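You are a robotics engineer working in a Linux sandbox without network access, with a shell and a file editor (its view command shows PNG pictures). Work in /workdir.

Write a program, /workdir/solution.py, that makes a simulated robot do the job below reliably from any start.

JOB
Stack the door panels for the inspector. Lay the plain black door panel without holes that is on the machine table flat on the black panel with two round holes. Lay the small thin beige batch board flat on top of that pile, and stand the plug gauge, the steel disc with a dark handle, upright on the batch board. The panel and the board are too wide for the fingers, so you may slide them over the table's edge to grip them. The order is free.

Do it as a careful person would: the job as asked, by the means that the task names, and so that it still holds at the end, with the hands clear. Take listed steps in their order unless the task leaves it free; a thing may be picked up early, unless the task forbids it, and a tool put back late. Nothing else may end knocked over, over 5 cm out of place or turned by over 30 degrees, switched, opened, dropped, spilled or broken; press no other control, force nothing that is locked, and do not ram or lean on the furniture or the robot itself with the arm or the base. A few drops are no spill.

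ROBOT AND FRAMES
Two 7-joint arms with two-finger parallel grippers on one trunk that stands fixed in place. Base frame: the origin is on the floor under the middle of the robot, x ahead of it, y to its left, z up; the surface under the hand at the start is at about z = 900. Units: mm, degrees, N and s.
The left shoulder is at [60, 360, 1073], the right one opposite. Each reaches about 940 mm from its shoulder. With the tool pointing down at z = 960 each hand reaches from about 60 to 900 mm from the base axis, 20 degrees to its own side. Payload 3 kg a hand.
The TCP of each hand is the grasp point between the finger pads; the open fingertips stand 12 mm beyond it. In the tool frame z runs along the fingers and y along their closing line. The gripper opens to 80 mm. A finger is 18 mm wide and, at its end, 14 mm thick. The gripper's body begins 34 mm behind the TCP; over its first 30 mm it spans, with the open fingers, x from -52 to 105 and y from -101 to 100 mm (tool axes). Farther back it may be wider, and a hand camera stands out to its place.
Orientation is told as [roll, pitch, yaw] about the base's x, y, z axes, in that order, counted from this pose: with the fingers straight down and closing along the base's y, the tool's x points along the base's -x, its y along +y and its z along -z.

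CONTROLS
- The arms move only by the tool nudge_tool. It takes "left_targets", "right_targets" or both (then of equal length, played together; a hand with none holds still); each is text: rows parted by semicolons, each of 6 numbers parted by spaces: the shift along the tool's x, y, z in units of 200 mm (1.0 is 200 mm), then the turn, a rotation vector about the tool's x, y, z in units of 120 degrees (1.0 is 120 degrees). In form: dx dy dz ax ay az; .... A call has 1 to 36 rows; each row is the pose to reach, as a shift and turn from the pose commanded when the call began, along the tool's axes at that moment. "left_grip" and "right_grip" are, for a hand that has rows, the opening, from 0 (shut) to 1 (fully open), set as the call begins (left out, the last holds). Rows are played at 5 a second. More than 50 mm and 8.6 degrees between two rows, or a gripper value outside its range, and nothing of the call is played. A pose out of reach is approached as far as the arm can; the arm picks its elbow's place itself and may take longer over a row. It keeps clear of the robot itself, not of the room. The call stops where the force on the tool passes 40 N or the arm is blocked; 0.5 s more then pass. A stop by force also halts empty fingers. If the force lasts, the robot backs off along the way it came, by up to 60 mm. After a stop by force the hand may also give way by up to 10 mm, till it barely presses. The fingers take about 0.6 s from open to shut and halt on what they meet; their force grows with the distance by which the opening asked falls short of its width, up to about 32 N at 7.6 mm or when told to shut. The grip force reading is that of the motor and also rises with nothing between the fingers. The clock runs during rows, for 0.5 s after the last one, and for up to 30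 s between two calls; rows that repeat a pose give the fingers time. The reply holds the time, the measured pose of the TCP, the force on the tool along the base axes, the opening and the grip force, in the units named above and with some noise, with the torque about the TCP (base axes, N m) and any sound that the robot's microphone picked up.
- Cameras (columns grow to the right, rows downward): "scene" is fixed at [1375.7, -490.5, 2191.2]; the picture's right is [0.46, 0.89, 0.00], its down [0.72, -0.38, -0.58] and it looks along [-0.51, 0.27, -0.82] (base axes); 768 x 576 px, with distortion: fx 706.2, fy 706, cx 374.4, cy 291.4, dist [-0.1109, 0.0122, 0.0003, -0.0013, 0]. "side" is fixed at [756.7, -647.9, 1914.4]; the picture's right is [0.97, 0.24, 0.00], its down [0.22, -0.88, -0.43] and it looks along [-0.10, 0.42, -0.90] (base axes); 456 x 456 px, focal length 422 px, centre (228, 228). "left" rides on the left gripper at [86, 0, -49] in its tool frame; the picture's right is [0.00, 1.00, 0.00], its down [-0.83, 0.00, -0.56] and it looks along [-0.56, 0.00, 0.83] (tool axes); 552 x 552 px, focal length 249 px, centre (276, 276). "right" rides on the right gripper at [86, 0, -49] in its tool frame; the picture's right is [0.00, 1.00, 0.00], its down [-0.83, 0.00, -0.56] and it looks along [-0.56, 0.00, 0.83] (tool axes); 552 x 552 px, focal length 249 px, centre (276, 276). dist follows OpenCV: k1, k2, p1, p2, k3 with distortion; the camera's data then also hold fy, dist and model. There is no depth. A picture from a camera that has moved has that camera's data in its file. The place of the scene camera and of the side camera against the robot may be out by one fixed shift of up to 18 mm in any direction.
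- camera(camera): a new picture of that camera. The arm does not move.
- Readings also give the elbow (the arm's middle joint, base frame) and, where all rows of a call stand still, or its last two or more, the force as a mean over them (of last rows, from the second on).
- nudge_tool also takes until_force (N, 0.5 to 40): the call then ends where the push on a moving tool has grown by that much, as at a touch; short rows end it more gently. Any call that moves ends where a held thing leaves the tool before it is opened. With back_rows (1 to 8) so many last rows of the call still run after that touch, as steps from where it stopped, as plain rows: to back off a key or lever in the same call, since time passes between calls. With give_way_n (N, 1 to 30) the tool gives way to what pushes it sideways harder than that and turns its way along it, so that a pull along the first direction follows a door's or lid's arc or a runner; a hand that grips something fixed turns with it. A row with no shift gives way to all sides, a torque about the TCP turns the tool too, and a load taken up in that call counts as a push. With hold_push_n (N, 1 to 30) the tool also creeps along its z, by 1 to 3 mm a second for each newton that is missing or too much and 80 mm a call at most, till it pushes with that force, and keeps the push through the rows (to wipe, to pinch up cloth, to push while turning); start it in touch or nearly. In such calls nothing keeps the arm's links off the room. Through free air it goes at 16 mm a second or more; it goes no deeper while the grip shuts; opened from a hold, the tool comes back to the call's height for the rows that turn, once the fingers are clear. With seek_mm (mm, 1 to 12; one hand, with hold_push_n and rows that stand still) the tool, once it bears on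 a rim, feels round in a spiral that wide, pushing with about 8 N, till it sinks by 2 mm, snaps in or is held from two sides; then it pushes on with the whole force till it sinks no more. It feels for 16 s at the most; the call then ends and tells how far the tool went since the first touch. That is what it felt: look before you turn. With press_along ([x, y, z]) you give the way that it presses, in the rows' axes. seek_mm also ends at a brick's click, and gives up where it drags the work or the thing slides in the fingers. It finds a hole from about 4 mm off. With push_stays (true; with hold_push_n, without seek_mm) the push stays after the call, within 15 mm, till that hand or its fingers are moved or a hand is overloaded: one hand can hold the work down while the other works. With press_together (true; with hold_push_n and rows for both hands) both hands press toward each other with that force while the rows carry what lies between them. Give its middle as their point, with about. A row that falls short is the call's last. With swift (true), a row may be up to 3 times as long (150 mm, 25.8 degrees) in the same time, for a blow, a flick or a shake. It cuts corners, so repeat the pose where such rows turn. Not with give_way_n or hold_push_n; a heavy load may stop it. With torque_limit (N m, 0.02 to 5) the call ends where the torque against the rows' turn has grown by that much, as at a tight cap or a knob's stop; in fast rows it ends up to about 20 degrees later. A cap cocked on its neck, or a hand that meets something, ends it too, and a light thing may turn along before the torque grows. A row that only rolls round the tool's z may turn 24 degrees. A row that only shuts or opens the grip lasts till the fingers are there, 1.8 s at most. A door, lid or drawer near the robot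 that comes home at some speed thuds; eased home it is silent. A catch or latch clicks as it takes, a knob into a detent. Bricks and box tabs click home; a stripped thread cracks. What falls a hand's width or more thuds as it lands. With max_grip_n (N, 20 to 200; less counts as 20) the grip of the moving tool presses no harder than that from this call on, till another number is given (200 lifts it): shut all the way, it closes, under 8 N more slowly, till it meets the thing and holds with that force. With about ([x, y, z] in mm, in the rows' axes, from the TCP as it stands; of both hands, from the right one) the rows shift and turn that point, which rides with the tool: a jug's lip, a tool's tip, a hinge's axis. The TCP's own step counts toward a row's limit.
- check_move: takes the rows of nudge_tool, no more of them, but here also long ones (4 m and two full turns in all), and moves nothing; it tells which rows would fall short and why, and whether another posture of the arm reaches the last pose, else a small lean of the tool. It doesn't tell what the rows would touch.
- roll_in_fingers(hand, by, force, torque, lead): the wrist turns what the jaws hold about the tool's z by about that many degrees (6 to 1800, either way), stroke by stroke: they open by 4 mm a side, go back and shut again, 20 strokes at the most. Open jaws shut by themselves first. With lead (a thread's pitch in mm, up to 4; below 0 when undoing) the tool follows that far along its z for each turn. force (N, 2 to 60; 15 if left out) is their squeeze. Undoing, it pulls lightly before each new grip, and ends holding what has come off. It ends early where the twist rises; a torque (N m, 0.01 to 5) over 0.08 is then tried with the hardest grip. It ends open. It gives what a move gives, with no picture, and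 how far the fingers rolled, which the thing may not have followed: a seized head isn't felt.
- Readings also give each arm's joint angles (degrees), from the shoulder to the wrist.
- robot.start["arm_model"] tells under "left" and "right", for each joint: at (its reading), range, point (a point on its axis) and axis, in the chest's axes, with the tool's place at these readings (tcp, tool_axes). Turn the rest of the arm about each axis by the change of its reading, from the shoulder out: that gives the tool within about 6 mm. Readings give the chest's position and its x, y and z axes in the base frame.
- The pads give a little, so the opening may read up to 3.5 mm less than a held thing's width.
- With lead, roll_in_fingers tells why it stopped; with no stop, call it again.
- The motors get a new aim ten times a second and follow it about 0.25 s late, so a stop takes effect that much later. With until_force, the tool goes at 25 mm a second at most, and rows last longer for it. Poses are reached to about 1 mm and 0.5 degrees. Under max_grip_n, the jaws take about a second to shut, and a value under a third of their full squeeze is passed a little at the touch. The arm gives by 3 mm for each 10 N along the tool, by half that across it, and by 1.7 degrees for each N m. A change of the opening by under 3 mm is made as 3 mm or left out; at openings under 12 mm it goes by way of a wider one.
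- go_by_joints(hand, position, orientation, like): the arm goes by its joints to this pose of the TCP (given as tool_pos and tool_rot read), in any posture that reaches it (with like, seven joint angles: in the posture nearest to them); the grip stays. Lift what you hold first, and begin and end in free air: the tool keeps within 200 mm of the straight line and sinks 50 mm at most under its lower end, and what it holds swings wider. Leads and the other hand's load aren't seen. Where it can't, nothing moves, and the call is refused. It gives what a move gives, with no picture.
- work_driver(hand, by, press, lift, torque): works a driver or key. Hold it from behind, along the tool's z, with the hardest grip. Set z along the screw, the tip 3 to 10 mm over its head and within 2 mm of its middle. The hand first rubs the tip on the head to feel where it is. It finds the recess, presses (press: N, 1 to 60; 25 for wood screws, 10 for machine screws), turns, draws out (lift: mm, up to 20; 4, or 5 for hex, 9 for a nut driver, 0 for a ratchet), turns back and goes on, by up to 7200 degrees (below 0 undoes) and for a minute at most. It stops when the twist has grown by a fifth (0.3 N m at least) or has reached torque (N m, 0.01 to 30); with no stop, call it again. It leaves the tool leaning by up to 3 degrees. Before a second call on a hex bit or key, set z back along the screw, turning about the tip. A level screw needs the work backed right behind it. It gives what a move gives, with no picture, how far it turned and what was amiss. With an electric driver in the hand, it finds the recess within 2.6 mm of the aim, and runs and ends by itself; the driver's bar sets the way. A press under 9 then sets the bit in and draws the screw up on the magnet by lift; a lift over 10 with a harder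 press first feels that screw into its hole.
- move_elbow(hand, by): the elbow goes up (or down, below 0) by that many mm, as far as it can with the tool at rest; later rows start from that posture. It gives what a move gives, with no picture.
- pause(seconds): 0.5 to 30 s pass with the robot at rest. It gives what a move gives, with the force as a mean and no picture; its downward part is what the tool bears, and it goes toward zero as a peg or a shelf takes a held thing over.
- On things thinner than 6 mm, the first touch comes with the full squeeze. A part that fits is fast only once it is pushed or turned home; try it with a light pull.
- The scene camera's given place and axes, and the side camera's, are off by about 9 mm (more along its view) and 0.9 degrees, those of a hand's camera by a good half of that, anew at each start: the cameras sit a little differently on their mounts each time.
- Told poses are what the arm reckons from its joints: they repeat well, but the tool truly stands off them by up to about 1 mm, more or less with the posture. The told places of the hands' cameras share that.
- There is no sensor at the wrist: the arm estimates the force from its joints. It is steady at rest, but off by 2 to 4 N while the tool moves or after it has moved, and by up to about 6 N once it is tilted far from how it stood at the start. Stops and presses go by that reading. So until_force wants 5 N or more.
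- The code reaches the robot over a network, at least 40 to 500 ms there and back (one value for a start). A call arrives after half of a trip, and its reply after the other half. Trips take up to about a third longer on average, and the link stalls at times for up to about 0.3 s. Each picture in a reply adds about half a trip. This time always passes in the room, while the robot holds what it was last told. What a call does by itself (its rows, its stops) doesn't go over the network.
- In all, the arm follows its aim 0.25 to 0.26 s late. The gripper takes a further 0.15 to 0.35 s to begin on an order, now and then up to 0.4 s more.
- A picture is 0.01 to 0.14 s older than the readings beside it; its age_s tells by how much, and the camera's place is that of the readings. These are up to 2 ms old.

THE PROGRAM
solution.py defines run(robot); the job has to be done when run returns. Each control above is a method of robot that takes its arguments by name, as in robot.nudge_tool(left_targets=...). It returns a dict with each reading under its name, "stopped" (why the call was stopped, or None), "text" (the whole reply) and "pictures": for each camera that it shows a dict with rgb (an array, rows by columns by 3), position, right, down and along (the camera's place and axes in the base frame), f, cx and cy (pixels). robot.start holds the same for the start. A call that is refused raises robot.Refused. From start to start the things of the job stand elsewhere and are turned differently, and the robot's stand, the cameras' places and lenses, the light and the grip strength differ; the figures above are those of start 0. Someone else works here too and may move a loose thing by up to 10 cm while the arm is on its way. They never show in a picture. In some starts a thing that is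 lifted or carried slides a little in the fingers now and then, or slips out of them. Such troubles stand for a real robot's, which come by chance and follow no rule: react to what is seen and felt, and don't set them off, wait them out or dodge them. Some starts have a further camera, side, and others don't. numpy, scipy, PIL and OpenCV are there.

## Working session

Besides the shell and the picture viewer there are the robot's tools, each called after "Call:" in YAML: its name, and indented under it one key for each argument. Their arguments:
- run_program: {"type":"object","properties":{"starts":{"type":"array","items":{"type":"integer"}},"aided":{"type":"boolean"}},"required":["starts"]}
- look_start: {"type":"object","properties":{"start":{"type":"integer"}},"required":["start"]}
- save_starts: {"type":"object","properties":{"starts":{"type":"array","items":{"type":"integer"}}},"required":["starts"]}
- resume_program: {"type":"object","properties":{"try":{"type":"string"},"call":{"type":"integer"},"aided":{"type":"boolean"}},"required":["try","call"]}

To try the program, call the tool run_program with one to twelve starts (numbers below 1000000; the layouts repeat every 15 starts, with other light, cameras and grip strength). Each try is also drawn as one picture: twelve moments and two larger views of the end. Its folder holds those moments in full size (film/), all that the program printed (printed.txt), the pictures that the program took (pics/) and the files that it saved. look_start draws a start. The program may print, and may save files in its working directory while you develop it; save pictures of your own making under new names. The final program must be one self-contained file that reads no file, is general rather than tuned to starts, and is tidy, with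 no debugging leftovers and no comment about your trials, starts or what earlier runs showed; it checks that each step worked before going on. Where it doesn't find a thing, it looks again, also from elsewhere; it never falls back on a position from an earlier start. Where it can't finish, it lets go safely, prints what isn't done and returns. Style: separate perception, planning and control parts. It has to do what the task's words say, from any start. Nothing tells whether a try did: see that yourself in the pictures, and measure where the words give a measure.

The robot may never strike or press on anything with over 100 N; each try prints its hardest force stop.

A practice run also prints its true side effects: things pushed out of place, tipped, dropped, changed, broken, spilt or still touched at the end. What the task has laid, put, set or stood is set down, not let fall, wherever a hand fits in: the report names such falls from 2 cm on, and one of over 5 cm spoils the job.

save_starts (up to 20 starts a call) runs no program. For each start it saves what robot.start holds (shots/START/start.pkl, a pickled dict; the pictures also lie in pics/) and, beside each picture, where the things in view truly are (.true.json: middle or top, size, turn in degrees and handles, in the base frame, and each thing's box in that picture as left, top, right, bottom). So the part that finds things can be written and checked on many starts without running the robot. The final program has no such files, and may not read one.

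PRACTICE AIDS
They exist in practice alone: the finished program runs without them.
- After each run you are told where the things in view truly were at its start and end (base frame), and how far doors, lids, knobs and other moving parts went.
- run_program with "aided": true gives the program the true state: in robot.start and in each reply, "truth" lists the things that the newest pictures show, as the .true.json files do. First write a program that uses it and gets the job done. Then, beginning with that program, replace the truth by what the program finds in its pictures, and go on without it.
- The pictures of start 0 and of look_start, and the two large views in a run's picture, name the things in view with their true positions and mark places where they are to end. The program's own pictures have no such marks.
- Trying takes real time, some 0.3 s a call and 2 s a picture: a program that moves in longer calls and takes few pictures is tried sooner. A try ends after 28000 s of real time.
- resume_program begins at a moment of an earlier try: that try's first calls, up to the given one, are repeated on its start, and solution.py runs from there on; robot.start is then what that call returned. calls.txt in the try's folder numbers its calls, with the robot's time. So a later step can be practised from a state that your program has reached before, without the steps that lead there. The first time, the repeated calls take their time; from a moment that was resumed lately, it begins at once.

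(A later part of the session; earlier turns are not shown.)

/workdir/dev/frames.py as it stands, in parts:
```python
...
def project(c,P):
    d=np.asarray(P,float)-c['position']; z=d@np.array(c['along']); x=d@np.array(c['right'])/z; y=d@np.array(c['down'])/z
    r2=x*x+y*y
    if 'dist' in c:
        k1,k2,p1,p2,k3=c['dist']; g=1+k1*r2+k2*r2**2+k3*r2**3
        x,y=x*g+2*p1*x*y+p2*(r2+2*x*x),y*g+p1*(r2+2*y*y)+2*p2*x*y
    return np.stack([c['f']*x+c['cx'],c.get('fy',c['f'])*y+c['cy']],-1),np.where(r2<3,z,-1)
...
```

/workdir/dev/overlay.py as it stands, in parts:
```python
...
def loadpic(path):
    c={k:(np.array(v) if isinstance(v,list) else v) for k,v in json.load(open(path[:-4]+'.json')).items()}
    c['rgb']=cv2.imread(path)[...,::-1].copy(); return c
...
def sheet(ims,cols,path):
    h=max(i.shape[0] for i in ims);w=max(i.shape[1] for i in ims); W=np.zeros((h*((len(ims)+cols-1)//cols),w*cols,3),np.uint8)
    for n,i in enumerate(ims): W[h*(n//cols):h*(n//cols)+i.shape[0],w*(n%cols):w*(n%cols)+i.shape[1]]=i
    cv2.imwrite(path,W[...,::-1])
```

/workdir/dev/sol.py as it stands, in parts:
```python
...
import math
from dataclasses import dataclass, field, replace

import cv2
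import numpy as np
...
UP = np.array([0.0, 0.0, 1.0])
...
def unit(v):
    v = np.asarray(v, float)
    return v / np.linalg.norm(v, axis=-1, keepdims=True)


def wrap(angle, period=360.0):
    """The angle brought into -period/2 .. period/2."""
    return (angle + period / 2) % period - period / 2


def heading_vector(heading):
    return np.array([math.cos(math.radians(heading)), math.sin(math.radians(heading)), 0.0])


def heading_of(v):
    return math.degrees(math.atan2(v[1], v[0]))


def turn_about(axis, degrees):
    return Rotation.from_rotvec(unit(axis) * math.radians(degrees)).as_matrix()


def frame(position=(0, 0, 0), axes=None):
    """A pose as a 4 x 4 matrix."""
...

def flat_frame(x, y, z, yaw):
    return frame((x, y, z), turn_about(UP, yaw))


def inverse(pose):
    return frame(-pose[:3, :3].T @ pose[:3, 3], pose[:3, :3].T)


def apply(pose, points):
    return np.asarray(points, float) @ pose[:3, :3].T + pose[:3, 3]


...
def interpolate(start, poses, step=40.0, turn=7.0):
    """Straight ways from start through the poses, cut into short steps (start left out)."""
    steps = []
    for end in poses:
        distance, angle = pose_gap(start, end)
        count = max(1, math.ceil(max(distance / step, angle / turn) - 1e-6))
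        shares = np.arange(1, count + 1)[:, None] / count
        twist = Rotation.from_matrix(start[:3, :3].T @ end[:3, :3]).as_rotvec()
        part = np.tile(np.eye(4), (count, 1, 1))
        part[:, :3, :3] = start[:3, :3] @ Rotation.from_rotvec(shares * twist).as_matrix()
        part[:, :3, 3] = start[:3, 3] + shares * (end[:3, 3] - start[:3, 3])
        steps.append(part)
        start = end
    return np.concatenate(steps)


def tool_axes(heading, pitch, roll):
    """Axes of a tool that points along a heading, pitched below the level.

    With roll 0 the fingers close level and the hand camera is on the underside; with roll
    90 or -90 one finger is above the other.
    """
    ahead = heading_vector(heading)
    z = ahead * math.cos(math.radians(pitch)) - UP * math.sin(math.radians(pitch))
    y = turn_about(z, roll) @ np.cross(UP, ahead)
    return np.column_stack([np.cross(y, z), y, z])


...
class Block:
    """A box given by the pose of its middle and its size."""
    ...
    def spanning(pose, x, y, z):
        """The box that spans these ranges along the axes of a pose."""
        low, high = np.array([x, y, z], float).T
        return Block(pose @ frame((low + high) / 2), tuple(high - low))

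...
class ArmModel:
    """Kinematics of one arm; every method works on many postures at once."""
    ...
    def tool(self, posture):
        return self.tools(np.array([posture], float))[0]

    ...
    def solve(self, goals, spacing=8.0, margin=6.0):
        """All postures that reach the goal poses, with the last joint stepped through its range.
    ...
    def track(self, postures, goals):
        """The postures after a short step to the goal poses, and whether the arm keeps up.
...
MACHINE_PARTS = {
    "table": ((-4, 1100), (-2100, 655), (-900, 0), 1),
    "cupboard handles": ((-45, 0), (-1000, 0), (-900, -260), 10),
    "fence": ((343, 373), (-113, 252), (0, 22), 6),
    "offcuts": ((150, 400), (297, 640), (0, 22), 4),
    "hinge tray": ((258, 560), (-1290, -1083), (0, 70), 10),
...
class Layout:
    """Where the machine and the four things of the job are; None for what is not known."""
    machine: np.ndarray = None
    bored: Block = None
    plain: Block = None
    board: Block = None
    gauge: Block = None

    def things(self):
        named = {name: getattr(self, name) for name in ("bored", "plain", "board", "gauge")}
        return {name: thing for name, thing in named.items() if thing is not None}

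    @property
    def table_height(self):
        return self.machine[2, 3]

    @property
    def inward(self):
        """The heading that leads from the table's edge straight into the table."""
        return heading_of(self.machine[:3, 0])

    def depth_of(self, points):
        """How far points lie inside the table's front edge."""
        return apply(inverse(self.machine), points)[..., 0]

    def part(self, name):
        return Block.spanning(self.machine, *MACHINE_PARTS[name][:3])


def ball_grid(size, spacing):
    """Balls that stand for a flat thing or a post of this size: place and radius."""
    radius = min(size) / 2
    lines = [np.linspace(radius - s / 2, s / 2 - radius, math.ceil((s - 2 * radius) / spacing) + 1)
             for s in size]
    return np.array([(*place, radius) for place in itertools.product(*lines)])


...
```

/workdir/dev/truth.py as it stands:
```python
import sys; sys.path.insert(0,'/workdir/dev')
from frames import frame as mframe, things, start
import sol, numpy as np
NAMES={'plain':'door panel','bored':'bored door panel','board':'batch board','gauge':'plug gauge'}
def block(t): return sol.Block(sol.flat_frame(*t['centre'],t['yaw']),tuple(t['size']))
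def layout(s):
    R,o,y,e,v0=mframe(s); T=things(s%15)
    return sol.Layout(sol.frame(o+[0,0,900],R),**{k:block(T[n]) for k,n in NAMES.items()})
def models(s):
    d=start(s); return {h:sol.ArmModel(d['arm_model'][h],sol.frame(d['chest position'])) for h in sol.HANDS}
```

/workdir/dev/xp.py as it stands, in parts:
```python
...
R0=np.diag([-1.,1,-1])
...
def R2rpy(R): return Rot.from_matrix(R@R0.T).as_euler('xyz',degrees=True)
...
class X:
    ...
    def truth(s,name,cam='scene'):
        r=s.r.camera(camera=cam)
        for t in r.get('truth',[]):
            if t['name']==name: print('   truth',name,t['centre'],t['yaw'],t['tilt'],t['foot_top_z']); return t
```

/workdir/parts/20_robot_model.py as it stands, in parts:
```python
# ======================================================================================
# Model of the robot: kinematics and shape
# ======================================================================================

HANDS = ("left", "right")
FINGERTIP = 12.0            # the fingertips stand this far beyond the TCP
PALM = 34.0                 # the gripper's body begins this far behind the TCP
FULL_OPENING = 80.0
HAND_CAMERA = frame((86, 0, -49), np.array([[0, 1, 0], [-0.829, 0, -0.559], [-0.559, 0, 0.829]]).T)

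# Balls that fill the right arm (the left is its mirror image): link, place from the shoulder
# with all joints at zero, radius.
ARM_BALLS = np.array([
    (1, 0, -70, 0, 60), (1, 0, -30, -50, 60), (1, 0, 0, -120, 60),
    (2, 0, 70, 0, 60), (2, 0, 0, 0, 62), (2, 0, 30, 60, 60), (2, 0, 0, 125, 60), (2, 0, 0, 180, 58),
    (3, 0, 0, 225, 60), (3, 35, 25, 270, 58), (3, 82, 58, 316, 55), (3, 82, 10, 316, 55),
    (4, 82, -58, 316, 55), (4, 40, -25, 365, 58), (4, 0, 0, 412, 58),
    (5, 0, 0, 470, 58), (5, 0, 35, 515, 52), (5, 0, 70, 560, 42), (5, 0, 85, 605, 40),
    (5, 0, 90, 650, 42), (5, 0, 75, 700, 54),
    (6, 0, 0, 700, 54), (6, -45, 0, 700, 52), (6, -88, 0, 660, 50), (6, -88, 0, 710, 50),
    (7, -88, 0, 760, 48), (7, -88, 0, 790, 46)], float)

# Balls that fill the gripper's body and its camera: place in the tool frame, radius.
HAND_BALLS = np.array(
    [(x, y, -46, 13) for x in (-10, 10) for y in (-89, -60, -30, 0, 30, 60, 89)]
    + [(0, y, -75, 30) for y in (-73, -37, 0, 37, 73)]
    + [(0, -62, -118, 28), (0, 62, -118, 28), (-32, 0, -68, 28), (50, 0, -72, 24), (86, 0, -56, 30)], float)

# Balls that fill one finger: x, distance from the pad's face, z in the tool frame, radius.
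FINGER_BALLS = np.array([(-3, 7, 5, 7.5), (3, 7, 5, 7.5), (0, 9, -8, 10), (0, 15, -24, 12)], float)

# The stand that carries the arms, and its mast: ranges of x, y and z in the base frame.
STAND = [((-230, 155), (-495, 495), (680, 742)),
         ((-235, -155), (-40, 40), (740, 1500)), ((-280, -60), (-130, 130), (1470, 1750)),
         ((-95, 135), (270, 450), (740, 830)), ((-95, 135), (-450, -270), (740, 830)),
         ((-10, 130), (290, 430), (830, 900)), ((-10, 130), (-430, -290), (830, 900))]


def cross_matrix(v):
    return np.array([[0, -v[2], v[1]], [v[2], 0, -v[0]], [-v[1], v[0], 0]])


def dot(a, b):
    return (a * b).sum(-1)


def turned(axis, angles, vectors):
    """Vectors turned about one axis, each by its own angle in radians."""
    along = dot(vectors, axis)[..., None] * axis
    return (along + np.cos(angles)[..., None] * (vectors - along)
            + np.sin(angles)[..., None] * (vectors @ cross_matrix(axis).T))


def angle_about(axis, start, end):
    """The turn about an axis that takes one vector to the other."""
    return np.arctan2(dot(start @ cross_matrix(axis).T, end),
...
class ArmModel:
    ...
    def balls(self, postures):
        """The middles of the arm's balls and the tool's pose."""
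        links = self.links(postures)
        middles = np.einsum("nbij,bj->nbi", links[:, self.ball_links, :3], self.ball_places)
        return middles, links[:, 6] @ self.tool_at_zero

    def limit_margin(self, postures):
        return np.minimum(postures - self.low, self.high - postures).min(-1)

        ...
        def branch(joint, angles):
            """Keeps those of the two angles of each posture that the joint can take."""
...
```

```bash
cd /workdir
cat > solution.py <<'E'
import sys; sys.path.insert(0,'/workdir/dev')
from xp import *
import sol
def run(robot):
    d=robot.start; h='right'
    m=sol.ArmModel(d['arm_model'][h],sol.frame(d['chest position']))
    q=np.array(d[h+'_joint angles']); t=0
    def go(qq,tag):
        nonlocal t
        T=m.tool(qq)
        try: r=robot.go_by_joints(hand=h,position=list(map(float,T[:3,3])),orientation=list(map(float,R2rpy(T[:3,:3]))),like=list(map(float,qq)))
        except robot.Refused as e: print(tag,'refused',e); return
        print(tag,'dt %.1f'%(r['time_s']-t),'dq',np.round(np.array(r[h+'_joint angles'])-qq,1),'dp',np.round(r[h+'_tool_pos']-T[:3,3],1),r['stopped'],r[h+'_force']); t=r['time_s']
        return r
    r=go(q+[-3,0,0,0,0,0,0],'3'); print(r['text'][:600]); print(list(r))
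    go(q+[-13,0,0,0,0,0,0],'10')
    go(q+[-43,0,0,0,0,0,0],'30')
    go(q+[-43,0,0,0,0,0,-90],'q7 90')
    go(q+[-83,0,40,0,0,0,-90],'swivel')
    go(q+[-83,-20,40,0,60,40,-90],'wrist')
    go(q+[-83,-20,40,0,-60,-40,-90],'wrist2')
    go(q+[-83,-20,40,30,-60,-40,-90],'elbow')
    go(q,'back')
    for z in (960,920):
        i,Q=m.solve(sol.frame((662,-10,z),R0)[None],spacing=1); q=Q[np.abs(Q-q).sum(1).argmin()]
        go(q,'z%d'%z)
    i,Q=m.solve(sol.frame((662,-10,960),R0)[None],spacing=1); q=Q[np.abs(Q-q).sum(1).argmin()]; go(q,'up')
    i,Q=m.solve(sol.frame((662,-10,940),R0)[None],spacing=1); q=Q[np.abs(Q-q).sum(1).argmin()]; go(q,'940')
    i,Q=m.solve(sol.frame((662,-10,900),R0)[None],spacing=1); q=Q[np.abs(Q-q).sum(1).argmin()]; r=go(q,'900'); print(r and r['text'][:300])
E
```

```text
(no output)
```

Call:
run_program:
  starts: [0]
  aided: true

```text
start 0: the program ran to its end; ended at 23 s after 14 calls; force stops 1, the hardest at 98 N; side effects: none; picture: runs/013_start0/film.png
truly, at the start (base frame, mm): door panel middle [654.0, 456.0, 909.0], turned -112.0 degrees; bored door panel middle [662.0, -10.0, 909.0], turned 102.0 degrees; batch board middle [756.0, -522.0, 903.0], turned -113.0 degrees; plug gauge middle [852.0, -103.0, 938.0], turned -107.0 degrees; second cup bit middle [696.0, 359.0, 1102.0], turned to 0.0 degrees (shut 0.0, open 360.0); second boring head middle [694.0, 359.0, 1290.0], slid to -0.0 (shut 0.0, open 192.0); second depth wheel middle [650.0, 359.0, 1398.0], turned to 180.0 degrees (shut 0.0, open 180.0)
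truly, at the end (base frame, mm): door panel middle [654.0, 456.0, 909.0], turned -112.0 degrees; bored door panel middle [663.0, -8.0, 909.0], turned 102.0 degrees; batch board middle [756.0, -522.0, 903.0], turned -113.0 degrees; plug gauge middle [852.0, -103.0, 938.0], turned -107.0 degrees; second cup bit middle [696.0, 359.0, 1102.0], turned to 0.0 degrees (shut 0.0, open 360.0); second boring head middle [694.0, 359.0, 1290.0], slid to -0.0 (shut 0.0, open 192.0); second depth wheel middle [650.0, 359.0, 1398.0], turned to 180.0 degrees (shut 0.0, open 180.0)
truly, parts that move: second cup bit turns from 0 (shut) to 360 (open) degrees: 0 at the start, 0 to 0 on the way, 0 at the end; second boring head slides from 0 (shut) to 192 (open) mm: -0 at the start, -0 to -0 on the way, -0 at the end; second depth wheel turns from 0 (shut) to 180 (open) degrees: 180 at the start, 180 to 180 on the way, 180 at the end; hinge arm turns from 0 (shut) to 100 (open) degrees: -0 at the start, -0 to -0 on the way, -0 at the end
0.   0.2] dp [-0.   0.1 -0.5] None [0.8, 0.0, 0.0]
time_s: 0.9
left_tool_pos: [557.3, 104.4, 1174.3]
left_tool_rot: [0.0, 0.0, 0.0]
left_force: [0.0, 0.2, -0.3]
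left_torque: [-0.01, -0.02, -0.01]
left_width: 80.0
left_gripper_force: 0.2
left_joint angles: [22.3, -0.7, 4.9, 104.1, 0.1, 76.6, 27.2]
left_elbow: [130.0, 324.0, 1389.9]
right_tool_pos: [569.6, -351.1, 1145.5]
right_tool_rot: [0.1, 0.1, -3.0]
right_force: [0.8, 0.0, 0.0]
right_torque: [0.05, 0.15, -0.1]
right_width: 80.0
right_gripper_force: 0.0
right_joint angles: [-1.5, -9.1, 2.3, 117.9, 0.5, 71.3, 3.6]
right_elbow: [92.0, -357.1, 1398.0]
chest position: [0.0, 0.3, 1073.0]
chest ax
['stopped', 'text', 'time_s', 'left_tool_pos', 'left_tool_rot', 'left_force', 'left_torque', 'left_width', 'left_gripper_force', 'left_joint angles', 'left_elbow', 'right_tool_pos', 'right_tool_rot', 'right_force', 'right_torque', 'right_width', 'right_gripper_force', 'right_joint angles', 'right_elbow', 'chest position', 'chest axes', 'truth', 'pictures']
10 dt 1.8 dq [ 0.4  0.  -0.3  0.  -0.2  0.1  0.2] dp [-0.1  0.6  0.1] None [1.4, -0.5, 0.6]
30 dt 1.6 dq [ 1.5  0.  -1.5  0.  -0.1  0.1  0.3] dp [-0.5 -0.4 -0.3] None [2.2, 0.1, 0.3]
q7 90 dt 3.7 dq [ 3.2  0.1 -2.9 -0.1 -0.7  0.2  0.6] dp [-0.3 -0.1 -0.4] None [1.1, -0.2, 2.7]
swivel dt 1.8 dq [ 4.8  0.5 -4.4  0.2 -1.  -0.2  0.9] dp [ 0.1  0.  -0.4] None [2.2, 0.5, 4.1]
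wrist dt 2.2 dq [-4.2 -2.3  2.3 -0.2  1.8  2.3 -1.1] dp [0.1 0.4 0.3] None [0.2, 0.4, 0.0]
wrist2 dt 3.7 dq [ 2.1  0.9 -1.3 -0.2 -1.6  1.   0.5] dp [-0.5 -0.3  0.4] None [3.7, 0.8, -1.8]
elbow dt 1.7 dq [-1.4 -1.1  1.2  0.4  1.4 -1.  -0.7] dp [-0.4  0.8 -0.1] None [3.0, -2.9, 0.2]
back dt 3.2 dq [-1.7  0.1  1.7 -0.1  0.2  0.1  0. ] dp [ 0.1  0.4 -0.3] None [1.0, 1.2, 1.5]
z960 refused it found no way there; nothing moved
z920 refused it found no way there; nothing moved
up refused it found no way there; nothing moved
940 refused it found no way there; nothing moved
900 dt 2.4 dq [-2.5 -3.5  0.4  1.5 -0.   2.4 -1.9] dp [  5.  -26.7  27.2] stopped (right hand): the force on the tool passed its limit at 98 N (the readings are from after the stop); the commanded pose is now the measured one [1.4, -0.8, 3.0]
time_s: 23.0
left_tool_pos: [557.0, 104.4, 1174.4]
left_tool_rot: [0.0, 0.0, 0.0]
left_force: [1.0, -0.4, 1.2]
left_torque: [0.05, 0.28, 0.03]
left_width: 80.0
left_gripper_force: 0.0
left_joint angles: [22.3, -0.7, 4.9, 104.1, 0.1, 76.6, 27.1]
left_elbow: [130.0, 324.0, 1389.9]
right_tool_pos: [667
```

```bash
cd /workdir
head -30 runs/012_start45/printed.txt; head -30 runs/011_start45/printed.txt; ls runs/006_start0/pics | head -40; python3 -c "
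import json;print(json.load(open('shots/0/pics/000_scene.true.json'))['things'][3])"
```

```text
rate 0.4 lim 15 z 927.4 cmd 921.0 [-4.0, -3.8, 11.0]  
    rest z 927.4 cmd 921.0 [-3.8, -3.6, 11.1]  
rate 0.8 lim 15 z 927.5 cmd 921.0 [-2.8, 0.3, 9.3]  
    rest z 927.5 cmd 921.0 [-2.8, 0.3, 9.5]  
rate 1.5 lim 15 z 927.5 cmd 921.0 [-1.9, 0.3, 10.9]  
    rest z 927.5 cmd 921.0 [-1.9, 0.1, 11.1]  
rate 0.4 lim 25 z 927.6 cmd 921.0 [-5.1, -1.3, 11.3]  
    rest z 927.6 cmd 921.0 [-5.1, -1.2, 11.2]  
rate 0.8 lim 25 z 927.5 cmd 921.0 [-2.8, 2.8, 10.2]  
    rest z 927.5 cmd 921.0 [-2.9, 2.6, 10.3]  
rate 1.5 lim 25 z 927.5 cmd 921.0 [-3.2, -1.4, 10.2]  
    rest z 927.5 cmd 921.0 [-3.4, -1.5, 10.3]  
press z 927.4 cmd 920.0 [-4.3, -2.8, 14.2]  
drag z 927.5 cmd 920.0 [3.4, 0.5, 12.8]  
  panel [617.0, -6.0] 115.0
drag z 927.5 cmd 920.0 [-4.9, -0.8, 14.3]  
  panel [660.0, -4.0] 129.0
drag z 927.6 cmd 920.0 [-2.6, 0.7, 11.6]  
  panel [656.0, -37.0] 139.0
drag z 927.5 cmd 920.0 [-3.5, -7.0, 14.5]  
  panel [653.0, 2.0] 155.0
twist z 927.7 cmd 920.0 [-2.4, -0.7, 14.3]  
  panel [653.0, 2.0] 155.0
up z 949.4 cmd 950.0 [0.8, 0.3, -1.2]  
  panel [653.0, 2.0] 155.0
touch [631.2, -9.1, 927.7] [-1.0, -0.1, 0.1] stopped in row 1 (right hand): the force on the tool changed by as muc["right joints allow a turn about the tool's z of: [90.0, -270.0]", 'chest position: [-0.0, 0.0, 1072.9]']
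press [632.0, -9.2, 927.6] [-2.6, 0.4, 1.9] stopped in row 3 (right hand): the force on the tool passed its limit 
step [629.6, -9.5, 927.5] [-0.8, -1.1, 9.4] 
step [626.8, -8.7, 927.4] [1.1, 0.7, 4.8] 
step [623.7, -9.3, 927.6] [-0.4, -0.4, 7.9] 
step [620.5, -8.9, 927.5] [0.4, -0.7, 5.7] 
step [618.0, -9.1, 927.4] [-0.2, -0.6, 3.5] 
step [614.6, -8.8, 927.6] [2.4, 1.0, 5.0] 
  panel [659.0, -10.0] 102.0
speed 3 [585.5, -8.8, 927.6] [4.2, 1.0, 2.3]   panel [633.0, -13.0] 99.0
speed 6 [631.2, -8.5, 927.4] [-2.5, 0.8, 6.7]   panel [665.0, -15.0] 97.0
speed 10 [583.4, -9.1, 927.6] [2.9, 1.2, 4.9]   panel [623.0, -14.0] 97.0
speed 15 [642.2, -9.8, 927.4] [-1.8, -0.5, 7.8]   panel [678.0, -16.0] 96.0
000_left.json
000_left.png
000_right.json
000_right.png
000_scene.json
000_scene.png
000_side.json
000_side.png
003_left.json
003_left.png
006_left.json
006_left.png
008_left.json
008_left.png
010_left.json
010_left.png
013_left.json
013_left.png
015_left.json
015_left.png
017_left.json
017_left.png
020_left.json
020_left.png
022_left.json
022_left.png
025_left.json
025_left.png
027_left.json
027_left.png
030_right.json
030_right.png
032_right.json
032_right.png
034_right.json
034_right.png
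037_right.json
037_right.png
039_right.json
039_right.png
{'name': 'plug gauge', 'centre': [852.0, -103.0, 938.0], 'size': [35.0, 35.0, 77.0], 'yaw': -107.0, 'tilt': 0, 'foot_top_z': [900.0, 977.0], 'box': [422, 379, 440, 408]}
```

```bash
cd /workdir/dev; python3 - <<'E'
from overlay import *
import glob
G=np.array([852,-103,938.]); ims=[]
for f in sorted(glob.glob('/workdir/runs/006_start0/pics/*.png')):
    c=loadpic(f); px,z=project(c,G)
    if 20<z<520 and 40<px[0]<510 and 40<px[1]<510:
        k=6; im=cv2.resize(c['rgb'],None,fx=k,fy=k,interpolation=cv2.INTER_CUBIC)
        im=np.clip(255*(im/255.)**0.6,0,255).astype(np.uint8)
        for zz,r in((900,17.5),(912,17.5),(977,10)):
            a=np.linspace(0,2*np.pi,13); P=np.c_[852+r*np.cos(a),-103+r*np.sin(a),zz+0*a]
            for p in project(c,P)[0]: cv2.circle(im,tuple(np.int32((p+.5)*k)),1,(255,0,0),-1)
        x,y=np.int32(px*k); ims.append(im[max(0,y-240):y+240,max(0,x-240):x+240]); print(f,z)
sheet(ims,3,'/workdir/out/sheet.png')
E
```

```text
/workdir/runs/006_start0/pics/000_left.png 448.13538000000005
/workdir/runs/006_start0/pics/000_right.png 420.0102900000001
/workdir/runs/006_start0/pics/025_left.png 476.45333999999997
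/workdir/runs/006_start0/pics/034_right.png 246.02087999999998
/workdir/runs/006_start0/pics/037_right.png 438.27239
```

View /workdir/out/sheet.png

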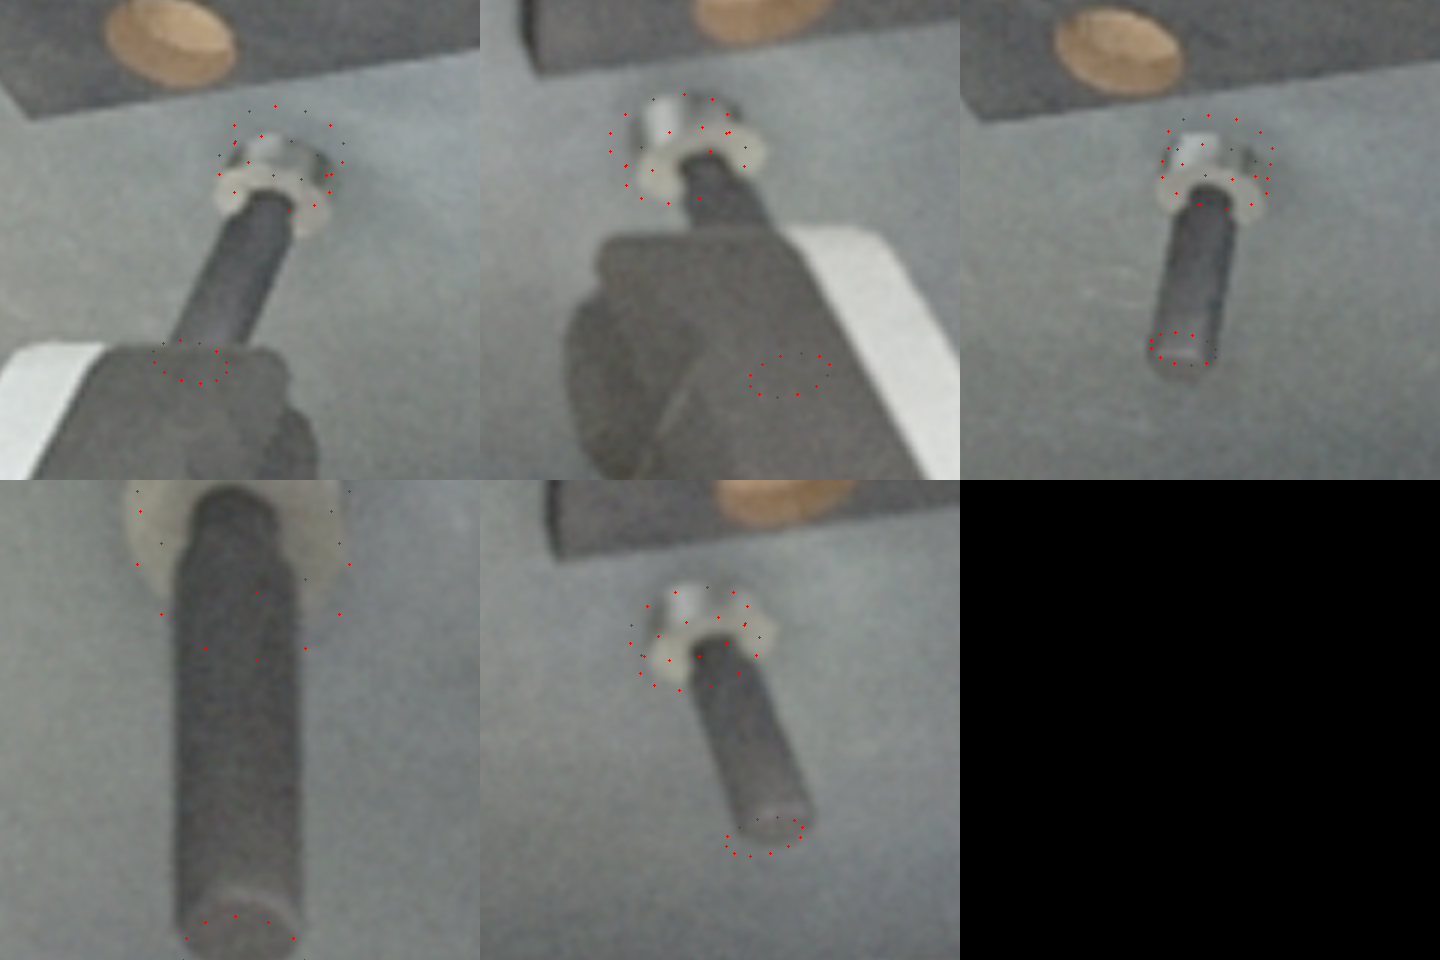

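```bash
cd /workdir; python3 - <<'E'
s=open('parts/00_head.py').read()
print(s)
s=open('parts/10_geometry.py').read()
s=s.replace('''def turn_about(axis, degrees):
    return Rotation.from_rotvec(unit(axis) * math.radians(degrees)).as_matrix()
''','''def dot(a, b):
    return (a * b).sum(-1)


def cross_matrix(v):
    return np.array([[0, -v[2], v[1]], [v[2], 0, -v[0]], [-v[1], v[0], 0]])


def turn_about(axis, degrees):
    """The rotation about a unit axis by one angle, or one for each of many."""
    cross, angle = cross_matrix(axis), np.radians(degrees)[..., None, None]
    return np.eye(3) + np.sin(angle) * cross + (1 - np.cos(angle)) * (cross @ cross)
''')
s=s.replace('''def flat_frame(''','''def frames(positions, axes):
    poses = np.tile(np.eye(4), (len(positions), 1, 1))
    poses[:, :3, 3], poses[:, :3, :3] = positions, axes
    return poses


def flat_frame(''')
s=s.replace('''        part = np.tile(np.eye(4), (count, 1, 1))
        part[:, :3, :3] = start[:3, :3] @ Rotation.from_rotvec(shares * twist).as_matrix()
        part[:, :3, 3] = start[:3, 3] + shares * (end[:3, 3] - start[:3, 3])
        steps.append(part)
''','''        steps.append(frames(start[:3, 3] + shares * (end[:3, 3] - start[:3, 3]),
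                            start[:3, :3] @ Rotation.from_rotvec(shares * twist).as_matrix()))
''')
s=s.replace('''def tool_axes(heading''','''def subdivide(corners, steps):
    """Straight ways through rows of numbers, cut so that no number changes by more than its step."""
    corners = np.asarray(corners, float)
    parts = [corners[:1]]
    for start, end in itertools.pairwise(corners):
        count = max(1, math.ceil(np.max(np.abs(end - start) / steps)))
        parts.append(np.linspace(start, end, count + 1)[1:])
    return np.concatenate(parts)


def tool_axes(heading''')
s=s.replace('''    y = turn_about(z, roll) @ np.cross(UP, ahead)
    return np.column_stack([np.cross(y, z), y, z])''','''    y = turn_about(z, roll) @ heading_vector(heading + 90)
    return np.column_stack([cross_matrix(y) @ z, y, z])''')
open('parts/10_geometry.py','w').write(s)
s=open('parts/20_robot_model.py').read()
a=s.index('def cross_matrix'); b=s.index('def turned(')
s=s[:a]+s[b:]
open('parts/20_robot_model.py','w').write(s)
s=open('parts/00_head.py').read().replace('from dataclasses import dataclass, field, replace\n','from dataclasses import dataclass, field, replace\nfrom functools import cached_property\n')
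open('parts/00_head.py','w').write(s)

s=open('parts/30_workplace.py').read()
a=s.index('def ball_grid')
head=s[:a].replace('''    gauge: Block = None

    def things''','''    gauge: Block = None
    doubt: float = 0.0          # by how much all of this may be off

    def without(self, *names):
        return replace(self, **dict.fromkeys(names))

    def things''')
open('parts/30_workplace.py','w').write(head)
open('parts/50_space.py','w').write('''# ======================================================================================
# Planning: free space
# ======================================================================================

def ball_grid(size, spacing):
    """Balls that stand for a flat thing or a post of this size: place and radius."""
    radius = min(size) / 2
    lines = [np.linspace(radius - s / 2, s / 2 - radius, math.ceil((s - 2 * radius) / spacing) + 1)
             for s in size]
    return np.array([(*place, radius) for place in itertools.product(*lines)])


def moved_balls(pose, balls):
    return np.column_stack([apply(pose, balls[:, :3]), balls[:, 3]])


def ball_middles(poses, balls):
    """The middles of balls that ride on a frame, for many poses of it."""
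    return balls[:, :3] @ poses[:, :3, :3].transpose(0, 2, 1) + poses[:, None, :3, 3]


def ball_gaps(middles, radii, other_middles, other_radii):
    """The least gap between two sets of balls, for many postures."""
    middles, other_middles = middles.astype(np.float32), other_middles.astype(np.float32)
    squares = (dot(middles, middles)[..., :, None] + dot(other_middles, other_middles)[..., None, :]
               - 2 * middles @ np.swapaxes(other_middles, -1, -2))
    return (np.sqrt(np.maximum(squares, 0)) - (radii[:, None] + other_radii).astype(np.float32)).min((1, 2))


def hand_balls(opening=FULL_OPENING):
    finger = FINGER_BALLS + (0, opening / 2, 0, 0)
    return np.concatenate([HAND_BALLS, finger, finger * (1, -1, 1, 1)])


def robot_balls(model, posture):
    """Balls that fill an arm and its hand where they are."""
    middles, tools = model.balls(np.array([posture], float))
    return np.concatenate([np.column_stack([middles[0], ARM_BALLS[:, 4]]), moved_balls(tools[0], hand_balls())])


class Obstacles:
    """Rounded boxes, and how far balls are from them."""

    def __init__(self, blocks_and_radii):
        blocks, radii = zip(*blocks_and_radii)
        inverses = np.array([inverse(block.pose) for block in blocks], np.float32)
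        self.turns = inverses[:, :3, :3].transpose(1, 0, 2).reshape(-1, 3)
        self.shifts = inverses[:, :3, 3].T.reshape(-1, 1)
        self.halves = (np.array([block.size for block in blocks], np.float32) / 2).T.reshape(-1, 1)
        self.radii = np.array(radii, np.float32)[:, None]

    @staticmethod
    def of(layout, leave_out=()):
        parts = {name: (layout.part(name), part[3]) for name, part in MACHINE_PARTS.items()}
        parts |= {name: (thing, 8 if name == "gauge" else 1) for name, thing in layout.things().items()}
        return Obstacles([(block, radius + layout.doubt) for name, (block, radius) in parts.items()
                          if name not in leave_out])

    def distance(self, points):
        beyond = self.turns @ points.reshape(-1, 3).T.astype(np.float32)
        beyond += self.shifts
        np.abs(beyond, out=beyond)
        beyond -= self.halves
        np.maximum(beyond, 0, out=beyond)
        beyond *= beyond
        gaps = np.sqrt(beyond.reshape(3, len(self.radii), -1).sum(0)) - self.radii
        return gaps.min(0).reshape(points.shape[:-1])

    def clearance(self, middles, radii):
        """The least gap between the boxes and each set of balls (sets x balls x 3)."""
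        return np.concatenate([(self.distance(middles[first:first + 64]) - radii).min(1)
                               for first in range(0, len(middles), 64)])

    def clearance_of(self, balls, poses):
        """The least gap between the boxes and balls that ride on a frame, for each pose of it."""
        return self.clearance(ball_middles(poses, balls), balls[:, 3])


class Space:
    """The room that one arm moves in: tells how much clearance its poses and postures have."""

    ARM_MARGIN = 10.0           # kept between the arm and the room
    OTHER_ARM_MARGIN = 40.0
    JOINT_MARGIN = 6.0          # degrees kept from the joints' ends
    BASE = ARM_BALLS[:, 0] <= 2
    UPPER = ARM_BALLS[:, 0] <= 4
    WRIST = ARM_BALLS[:, 3] >= 560
    STAND = Obstacles([(Block.spanning(np.eye(4), *ranges), 10) for ranges in STAND])

    def __init__(self, hand, model, layout, other_arm, load=None):
        """other_arm are balls in the base frame, load those of a held thing in the tool frame."""
        self.hand, self.model, self.layout, self.load = hand, model, layout, load
        self.other_arm = other_arm
        self.room = Obstacles.of(layout)
        self.riders = hand_balls()[::2] if load is None else np.concatenate([hand_balls()[::2], load[::3]])

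    def without(self, *names):
        return Space(self.hand, self.model, self.layout.without(*names), self.other_arm, self.load)

    def holding(self, load):
        return Space(self.hand, self.model, self.layout, self.other_arm, load)

    def hand_clearance(self, tools, opening=FULL_OPENING):
        return self.room.clearance_of(hand_balls(opening), tools)

    def arm_clearance(self, postures):
        """The clearance of the arm from the room, and of arm, hand and load from the robot."""
        arm, tools = self.model.balls(postures)
        radii = ARM_BALLS[:, 4]
        riders = ball_middles(tools, self.riders)
        outer = np.concatenate([arm[:, ~self.BASE], riders], axis=1)
        outer_radii = np.concatenate([radii[~self.BASE], self.riders[:, 3]])
        other = self.other_arm[:len(ARM_BALLS)], self.other_arm[len(ARM_BALLS)::3]
        other = np.concatenate(other)
        return np.min([
            self.room.clearance(arm[:, ~self.BASE], radii[~self.BASE] + self.ARM_MARGIN),
            self.STAND.clearance(outer, outer_radii),
            ball_gaps(arm[:, self.BASE], radii[self.BASE], arm[:, self.WRIST], radii[self.WRIST]) - 10,
            ball_gaps(arm[:, self.UPPER], radii[self.UPPER], riders, self.riders[:, 3]) - 15,
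            ball_gaps(outer, outer_radii, other[:, :3], other[:, 3]) - self.OTHER_ARM_MARGIN,
            (self.model.limit_margin(postures) - self.JOINT_MARGIN) * 4], axis=0)

    def clearance(self, postures):
        return np.minimum(self.arm_clearance(postures), self.hand_clearance(self.model.tools(postures)))

    def postures_for(self, tools, least=0.0, spacing=8.0):
        """The free postures that reach these tool poses: number of the pose, posture, clearance."""
        source, postures = self.model.solve(np.asarray(tools), spacing)
        if not len(source):
            return source, postures, np.zeros(0)
        clearance = self.arm_clearance(postures)
        free = clearance >= least
        return source[free], postures[free], clearance[free]

    def follow(self, postures, steps):
        """Where the arm's controller takes postures along steps of tool poses (one row for each).

        Gives the postures and the least clearance so far at every step; a run is given up, with a
        clearance of minus infinity, after it has met something or fallen behind.
        """
        path = np.zeros(steps.shape[:2] + (7,))
        clearance = np.full(steps.shape[:2], -np.inf)
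        running, least = np.arange(len(postures)), np.full(len(postures), np.inf)
        for index in range(steps.shape[1]):
            if not len(running):
                break
            postures, keeps_up = self.model.track(postures, steps[running, index])
            least = np.where(keeps_up, np.minimum(least, self.arm_clearance(postures)), -np.inf)
            path[running, index], clearance[running, index] = postures, least
            going = least > -self.ARM_MARGIN
            running, postures, least = running[going], postures[going], least[going]
        return path, clearance
''')
E
cat > parts/52_motion.py <<'E'
# ======================================================================================
# Planning: motions of one arm
# ======================================================================================

JOINT_LEVERS = np.array([9.0, 9.0, 6.0, 7.0, 3.5, 4.0, 2.0])    # mm that the arm moves for a degree
AMPLE = 25.0                # a clearance of this many mm is all that is asked for


def joint_distance(a, b):
    return np.abs(a - b) @ JOINT_LEVERS


@dataclass
class Course:
    """Named legs of tool poses that a hand goes through one after the other."""
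    legs: dict
    cost: float = 0.0
    opening: float = FULL_OPENING

    @cached_property
    def steps(self):
        poses = [pose for leg in self.legs.values() for pose in leg]
        return np.concatenate([poses[:1], interpolate(poses[0], poses[1:])]) if poses[1:] else np.array(poses)


@dataclass
class Fit:
    """A course, and postures in which an arm can go through it."""
    hand: str
    course: Course
    postures: np.ndarray
    clearance: float

    @property
    def cost(self):
        return self.course.cost + 2 * max(0.0, AMPLE - self.clearance)


def padded(runs):
    """Runs of poses as one array; the shorter ones stand still at their ends."""
    longest = max(len(run) for run in runs)
    return np.array([run[np.minimum(np.arange(longest), len(run) - 1)] for run in runs])


def starting_postures(space, tools, most):
    """For each tool pose up to so many free postures that differ well: numbers and postures."""
    source, postures, clearance = space.postures_for(tools, least=2.0, spacing=6.0)
    chosen = []
    for number in np.unique(source):
        own = np.flatnonzero(source == number)
        worth = np.minimum(clearance[own], 2 * AMPLE) + AMPLE
        apart = np.full(len(own), 1e4)
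        for _ in range(min(most, len(own))):
            best = np.argmax(apart * worth)
            chosen.append(own[best])
            apart = np.minimum(apart, joint_distance(postures[own], postures[own[best]]))
    return source[chosen], postures[chosen]


def fit_courses(space, courses, most=8):
    """All found ways in which the arm can go through one of the courses, the best first."""
    if not courses:
        return []
    reached, _, _ = space.postures_for([course.steps[-1] for course in courses])
    courses = [courses[number] for number in np.unique(reached)]
    if not courses:
        return []
    source, postures = starting_postures(space, [course.steps[0] for course in courses], most)
    paths, clearance = space.follow(postures, padded([course.steps for course in courses])[source])
    fits = [Fit(space.hand, courses[number], path[:len(courses[number].steps)], least)
            for number, path, least in zip(source, paths, clearance[:, -1]) if least >= 0]
    return sorted(fits, key=lambda fit: fit.cost)


def course_clearance(space, posture, steps):
    """The least clearance of the arm when it goes through the steps from this posture."""
    return space.follow(np.array([posture]), steps[None])[1][0, -1]


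class Transit:
    """Finds a way for an empty hand's arm, in straight lines between postures."""

    CHECK_EVERY = 30.0
    STRIDE = 500.0

    def __init__(self, space, start, goals, random):
        self.space, self.random = space, random
        self.ends = np.concatenate([[start], goals])
        self.at_ends = space.clearance(self.ends)

    def free_shares(self, starts, ends):
        """How much of each line is free. Near the way's ends less clearance will do."""
        counts = np.ceil(joint_distance(starts, ends) / self.CHECK_EVERY).astype(int) + 1
        line = np.repeat(np.arange(len(starts)), counts)
        shares = np.concatenate([np.arange(1, count + 1) / count for count in counts])
        postures = starts[line] + shares[:, None] * (ends - starts)[line]
        needed = (self.at_ends - 2 + 0.04 * joint_distance(postures[:, None], self.ends)).min(1)
        blocked = self.space.clearance(postures) < np.minimum(needed, AMPLE)
        free = np.ones(len(starts))
        np.minimum.at(free, line[blocked], (shares - 1 / counts[line])[blocked])
        return free

    def find(self, rounds=60):
        """The postures from the start to one of the goals and that goal's number, or None."""
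        start, goals = self.ends[0], self.ends[1:]
        direct = self.free_shares(np.tile(start, (len(goals), 1)), goals) == 1
        if direct.any():
            return np.array([start, goals[np.argmax(direct)]]), int(np.argmax(direct))
        trees = [[[start]], [[goal] for goal in goals]]
        for round_ in range(rounds):
            for side, tree in enumerate(trees):
                grown = self._grow(tree, spread=15.0 + 6 * round_)
                if not grown:
                    continue
                tips = np.array([branch[-1] for branch in grown])
                facing = self._nearest(trees[1 - side], tips)
                joined = self.free_shares(tips, np.array([branch[-1] for branch in facing])) == 1
                ways = [a + b[::-1] if side == 0 else b + a[::-1] for a, b, ok in zip(grown, facing, joined) if ok]
                if ways:
                    way = self._shorten(np.array(min(ways, key=lambda w: self.length(np.array(w)))))
                    return way, int(np.argmin(joint_distance(goals, way[-1])))
        return None

    @staticmethod
    def length(way):
        return joint_distance(way[:-1], way[1:]).sum()

    @staticmethod
    def _nearest(tree, postures):
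        tips = np.array([branch[-1] for branch in tree])
        return [tree[number] for number in joint_distance(postures[:, None], tips).argmin(1)]

    def _grow(self, tree, spread, count=12):
        """Adds branches toward postures around the lines from the start to the goals."""
        model = self.space.model
        goals = self.ends[self.random.integers(1, len(self.ends), count)]
        aims = self.ends[0] + self.random.random((count, 1)) * (goals - self.ends[0])
        aims = np.clip(aims + self.random.normal(0, min(spread, 90), (count, 7)), model.low + 14, model.high - 14)
        stems = self._nearest(tree, aims)
        tips = np.array([stem[-1] for stem in stems])
        strides = (aims - tips) * np.minimum(1, self.STRIDE / joint_distance(aims, tips))[:, None]
        shares = self.free_shares(tips, tips + strides)
        grown = [stem + [tip + share * stride] for stem, tip, stride, share in zip(stems, tips, strides, shares)
                 if share > 0]
        tree += grown
        return grown

    def _shorten(self, way):
        for _ in range(3):
            points = subdivide(way, 25.0)
            way, index = [points[0]], 0
            while index < len(points) - 1:
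                ahead = points[index + 1:]
                free = np.flatnonzero(self.free_shares(np.tile(points[index], (len(ahead), 1)), ahead) == 1)
                index += 1 + (free[-1] if len(free) else 0)
                way.append(points[index])
            way = way[::-1]
        return np.array(way[::-1])


def plan_approach(space, start, fits, random):
    """A way to the beginning of one of the fits, by their cost and nearness: way and fit, or None."""
    fits = sorted(fits, key=lambda fit: fit.cost + joint_distance(start, fit.postures[0]) / 60)
    for some, rounds in ((fits[:4], 8), (fits[:24], 50)):
        found = some and Transit(space, start, np.array([fit.postures[0] for fit in some]), random).find(rounds)
        if found:
            return found[0], some[found[1]]
    return None


@dataclass
class Carry:
    """The way of a held thing between two fits; at one of its steps the elbow swings."""
    first: Fit
    last: Fit
    steps: np.ndarray
    swing_at: int
    swing: np.ndarray


def carry_ways(start, end, level_axis, tilting, random, count):
    """Ways for the tool that keep one of its axes level; the first is straight, the others stray."""
    axis = np.eye(3)[level_axis]
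    turn = wrap(heading_of(end[:3, level_axis]) - heading_of(start[:3, level_axis]))
    rest = (turn_about(UP, turn) @ start[:3, :3]).T @ end[:3, :3]
    tilt = math.degrees(Rotation.from_matrix(rest).as_rotvec()[level_axis])
    for number in range(count):
        way_round = turn - 360 * np.sign(turn) if abs(turn) > 100 and number % 3 == 1 else turn
        first, last = np.array([*start[:3, 3], 0, 0]), np.array([*end[:3, 3], way_round, tilt])
        stray = min(1.0, number // 2 / 12)
        shares = np.sort(random.random((2, 1)), axis=0)
        between = first + shares * (last - first) + stray * random.normal(0, (110, 110, 0, 35, tilting), (2, 5))
        between[:, 2] = max(first[2], last[2]) + stray * random.uniform(0, 130)
        places = subdivide([first, *between, last], (30, 30, 30, 6, 6))
        yield frames(places[:, :3], turn_about(UP, places[:, 3]) @ start[:3, :3] @ turn_about(axis, places[:, 4]))


def plan_swing(space, start, end, tool):
    """Postures that lead from one to another while the tool stays where it is, or None."""
    postures = subdivide([start, end], 6.0)
    for _ in range(2):
        postures, keeps_up = space.model.track(postures, tool)
    smooth = np.abs(np.diff(postures, axis=0)).max() < 12
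    return postures if smooth and keeps_up.all() and space.arm_clearance(postures).min() >= 0 else None


def plan_carry(space, firsts, lasts, level_axis, tilting, random):
    """A way for the load from the end of one fit to the beginning of another, or None.

    The firsts share one course and so do the lasts. The load stays over the table.
    """
    start, end = firsts[0].course.steps[-1], lasts[0].course.steps[0]
    middle = space.load[:, :3].mean(0)
    inside = min(60.0, *(space.layout.depth_of(apply(pose, middle)) - 5 for pose in (start, end)))

    def is_free(way):
        return (space.layout.depth_of(way[:, :3, :3] @ middle + way[:, :3, 3]).min() >= inside
                and space.hand_clearance(way, 30.0).min() >= 8
                and space.room.clearance_of(space.load, way).min() >= 8)

    ways = filter(is_free, carry_ways(start, end, level_axis, tilting, random, 160))
    for _ in range(5):
        some = list(itertools.islice(ways, 6))
        carries = _joined_carries(space, firsts, lasts, some) if some else []
        for _, carry in sorted(carries, key=lambda pair: pair[0])[:8]:
            swing = plan_swing(space, *carry.swing, carry.steps[carry.swing_at])
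            if swing is not None:
                return replace(carry, swing=swing)
    return None


def _joined_carries(space, firsts, lasts, ways):
    """Follows the ways from both ends and joins the two where their postures are most alike."""
    runs = [run for way in ways for run in [way] * len(firsts) + [way[::-1]] * len(lasts)]
    ends = [fit.postures[-1] for fit in firsts] + [fit.postures[0] for fit in lasts]
    paths, clearances = space.follow(np.array(ends * len(ways)), padded(runs))
    carries = []
    for way, path, clearance in zip(ways, np.split(paths, len(ways)), np.split(clearances, len(ways))):
        forth, back = slice(len(firsts)), slice(len(firsts), None)
        onward, backward = slice(len(way)), slice(len(way) - 1, None, -1)
        swings = np.abs(path[forth, None, onward] - path[None, back, backward]).max(-1)
        least = np.minimum(clearance[forth, None, onward], clearance[None, back, backward])
        costs = np.where((least >= 0) & (swings < 100), swings / 2 + 2 * np.clip(AMPLE - least, 0, AMPLE), np.inf)
        for first, last in zip(*np.nonzero(np.isfinite(costs.min(-1)))):
            at = int(costs[first, last].argmin())
            swing = np.array([path[first, at], path[len(firsts) + last, len(way) - 1 - at]])
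            carries.append((costs[first, last, at] + firsts[first].cost + lasts[last].cost + len(way) / 2,
                            Carry(firsts[first], lasts[last], way, at, swing)))
    return carries


def rest_fits(space):
    """Postures in which an idle arm is folded up beside the robot."""
    postures = np.array([(turn, lean, 0, bend, 0, 180 - bend - lean, 0)
                         for turn in range(-150, -30, 10) for lean, bend in ((-30, 130), (-45, 140), (-20, 110))],
                        float)
    fits = [Fit(space.hand, Course({"rest": [space.model.tool(posture)]}, abs(posture[0] + 100) + max(0, 80 - gap)),
                posture[None], gap) for posture, gap in zip(postures, space.clearance(postures)) if gap >= AMPLE]
    return sorted(fits, key=lambda fit: fit.cost)
E
python3 build.py lib; cd dev; python3 - <<'E'
import truth,sol,numpy as np,time
from sol import *
rng=np.random.default_rng(0)
for s in range(15):
    L=truth.layout(s); M=truth.models(s); d=truth.start(s); Q={h:np.array(d[h+'_joint angles']) for h in HANDS}
    out=[]
    for h,o in (HANDS,HANDS[::-1]):
        sp=Space(h,M[h],L,robot_balls(M[o],Q[o])); t=time.time()
        c0=sp.clearance(Q[h][None])[0]
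        r=plan_approach(sp,Q[h],rest_fits(sp),rng)
        T=M[h].tool(r[0][-1])
        out.append('%s c0 %.0f n %d q %s tcp %s z %s t %.2f'%(h,c0,len(r[0]),r[0][-1][:2],T[:3,3].round(),T[2,2].round(1),time.time()-t)); Q[h]=r[0][-1]
    print(s,*out)
E
```

```text
"""Stack two door panels, a batch board and a plug gauge on a boring machine's table."""

import itertools
import math
from dataclasses import dataclass, field, replace

import cv2
import numpy as np
from scipy import ndimage, optimize
from scipy.spatial.transform import Rotation

0 left c0 135 n 3 q [-90. -20.] tcp [  60.  802. 1274.] z -1.0 t 0.07 right c0 169 n 2 q [-100.  -20.] tcp [ -17. -795. 1274.] z -1.0 t 0.01
1 left c0 57 n 2 q [-100.  -20.] tcp [ -16.  795. 1274.] z -1.0 t 0.01 right c0 122 n 2 q [-100.  -30.] tcp [  -8. -748. 1195.] z -1.0 t 0.01
2 left c0 115 n 5 q [-120.  -45.] tcp [ -96.  631. 1196.] z -1.0 t 0.10 right c0 88 n 2 q [-100.  -20.] tcp [ -17. -795. 1273.] z -1.0 t 0.01
3 left c0 122 n 2 q [-100.  -30.] tcp [  -8.  748. 1196.] z -1.0 t 0.01 right c0 96 n 2 q [-100.  -45.] tcp [   6. -668. 1197.] z -1.0 t 0.01
4 left c0 126 n 2 q [-100.  -30.] tcp [  -8.  748. 1195.] z -1.0 t 0.01 right c0 72 n 2 q [-100.  -45.] tcp [   6. -668. 1196.] z -1.0 t 0.00
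5 left c0 156 n 3 q [-90. -20.] tcp [  60.  802. 1274.] z -1.0 t 0.06 right c0 146 n 2 q [-100.  -30.] tcp [  -9. -748. 1196.] z -1.0 t 0.01
6 left c0 -15 n 2 q [-100.  -30.] tcp [  -8.  748. 1195.] z -1.0 t 0.01 right c0 132 n 2 q [-100.  -30.] tcp [  -8. -748. 1195.] z -1.0 t 0.01
7 left c0 117 n 2 q [-100.  -30.] tcp [  -8.  748. 1196.] z -1.0 t 0.01 right c0 119 n 2 q [-100.  -30.] tcp [  -8. -748. 1196.] z -1.0 t 0.00
8 left c0 127 n 2 q [-100.  -30.] tcp [  -8.  748. 1195.] z -1.0 t 0.01 right c0 86 n 2 q [-100.  -30.] tcp [  -9. -748. 1195.] z -1.0 t 0.00
9 left c0 118 n 4 q [-90. -20.] tcp [  60.  801. 1274.] z -1.0 t 0.19 right c0 110 n 2 q [-100.  -45.] tcp [   6. -668. 1197.] z -1.0 t 0.00
10 left c0 127 n 4 q [-90. -20.] tcp [  60.  802. 1274.] z -1.0 t 0.07 right c0 181 n 2 q [-100.  -20.] tcp [ -17. -795. 1274.] z -1.0 t 0.01
11 left c0 64 n 4 q [-90. -20.] tcp [  60.  801. 1273.] z -1.0 t 0.18 right c0 128 n 2 q [-100.  -30.] tcp [  -8. -748. 1195.] z -1.0 t 0.01
12 left c0 104 n 5 q [-90. -30.] tcp [  60.  754. 1195.] z -1.0 t 0.10 right c0 138 n 2 q [-100.  -20.] tcp [ -17. -795. 1274.] z -1.0 t 0.01
13 left c0 117 n 2 q [-100.  -45.] tcp [   6.  668. 1197.] z -1.0 t 0.01 right c0 190 n 2 q [-100.  -20.] tcp [ -17. -795. 1274.] z -1.0 t 0.01
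14 left c0 142 n 3 q [-100.  -20.] tcp [ -17.  795. 1274.] z -1.0 t 0.09 right c0 123 n 2 q [-100.  -30.] tcp [  -8. -748. 1196.] z -1.0 t 0.00
```

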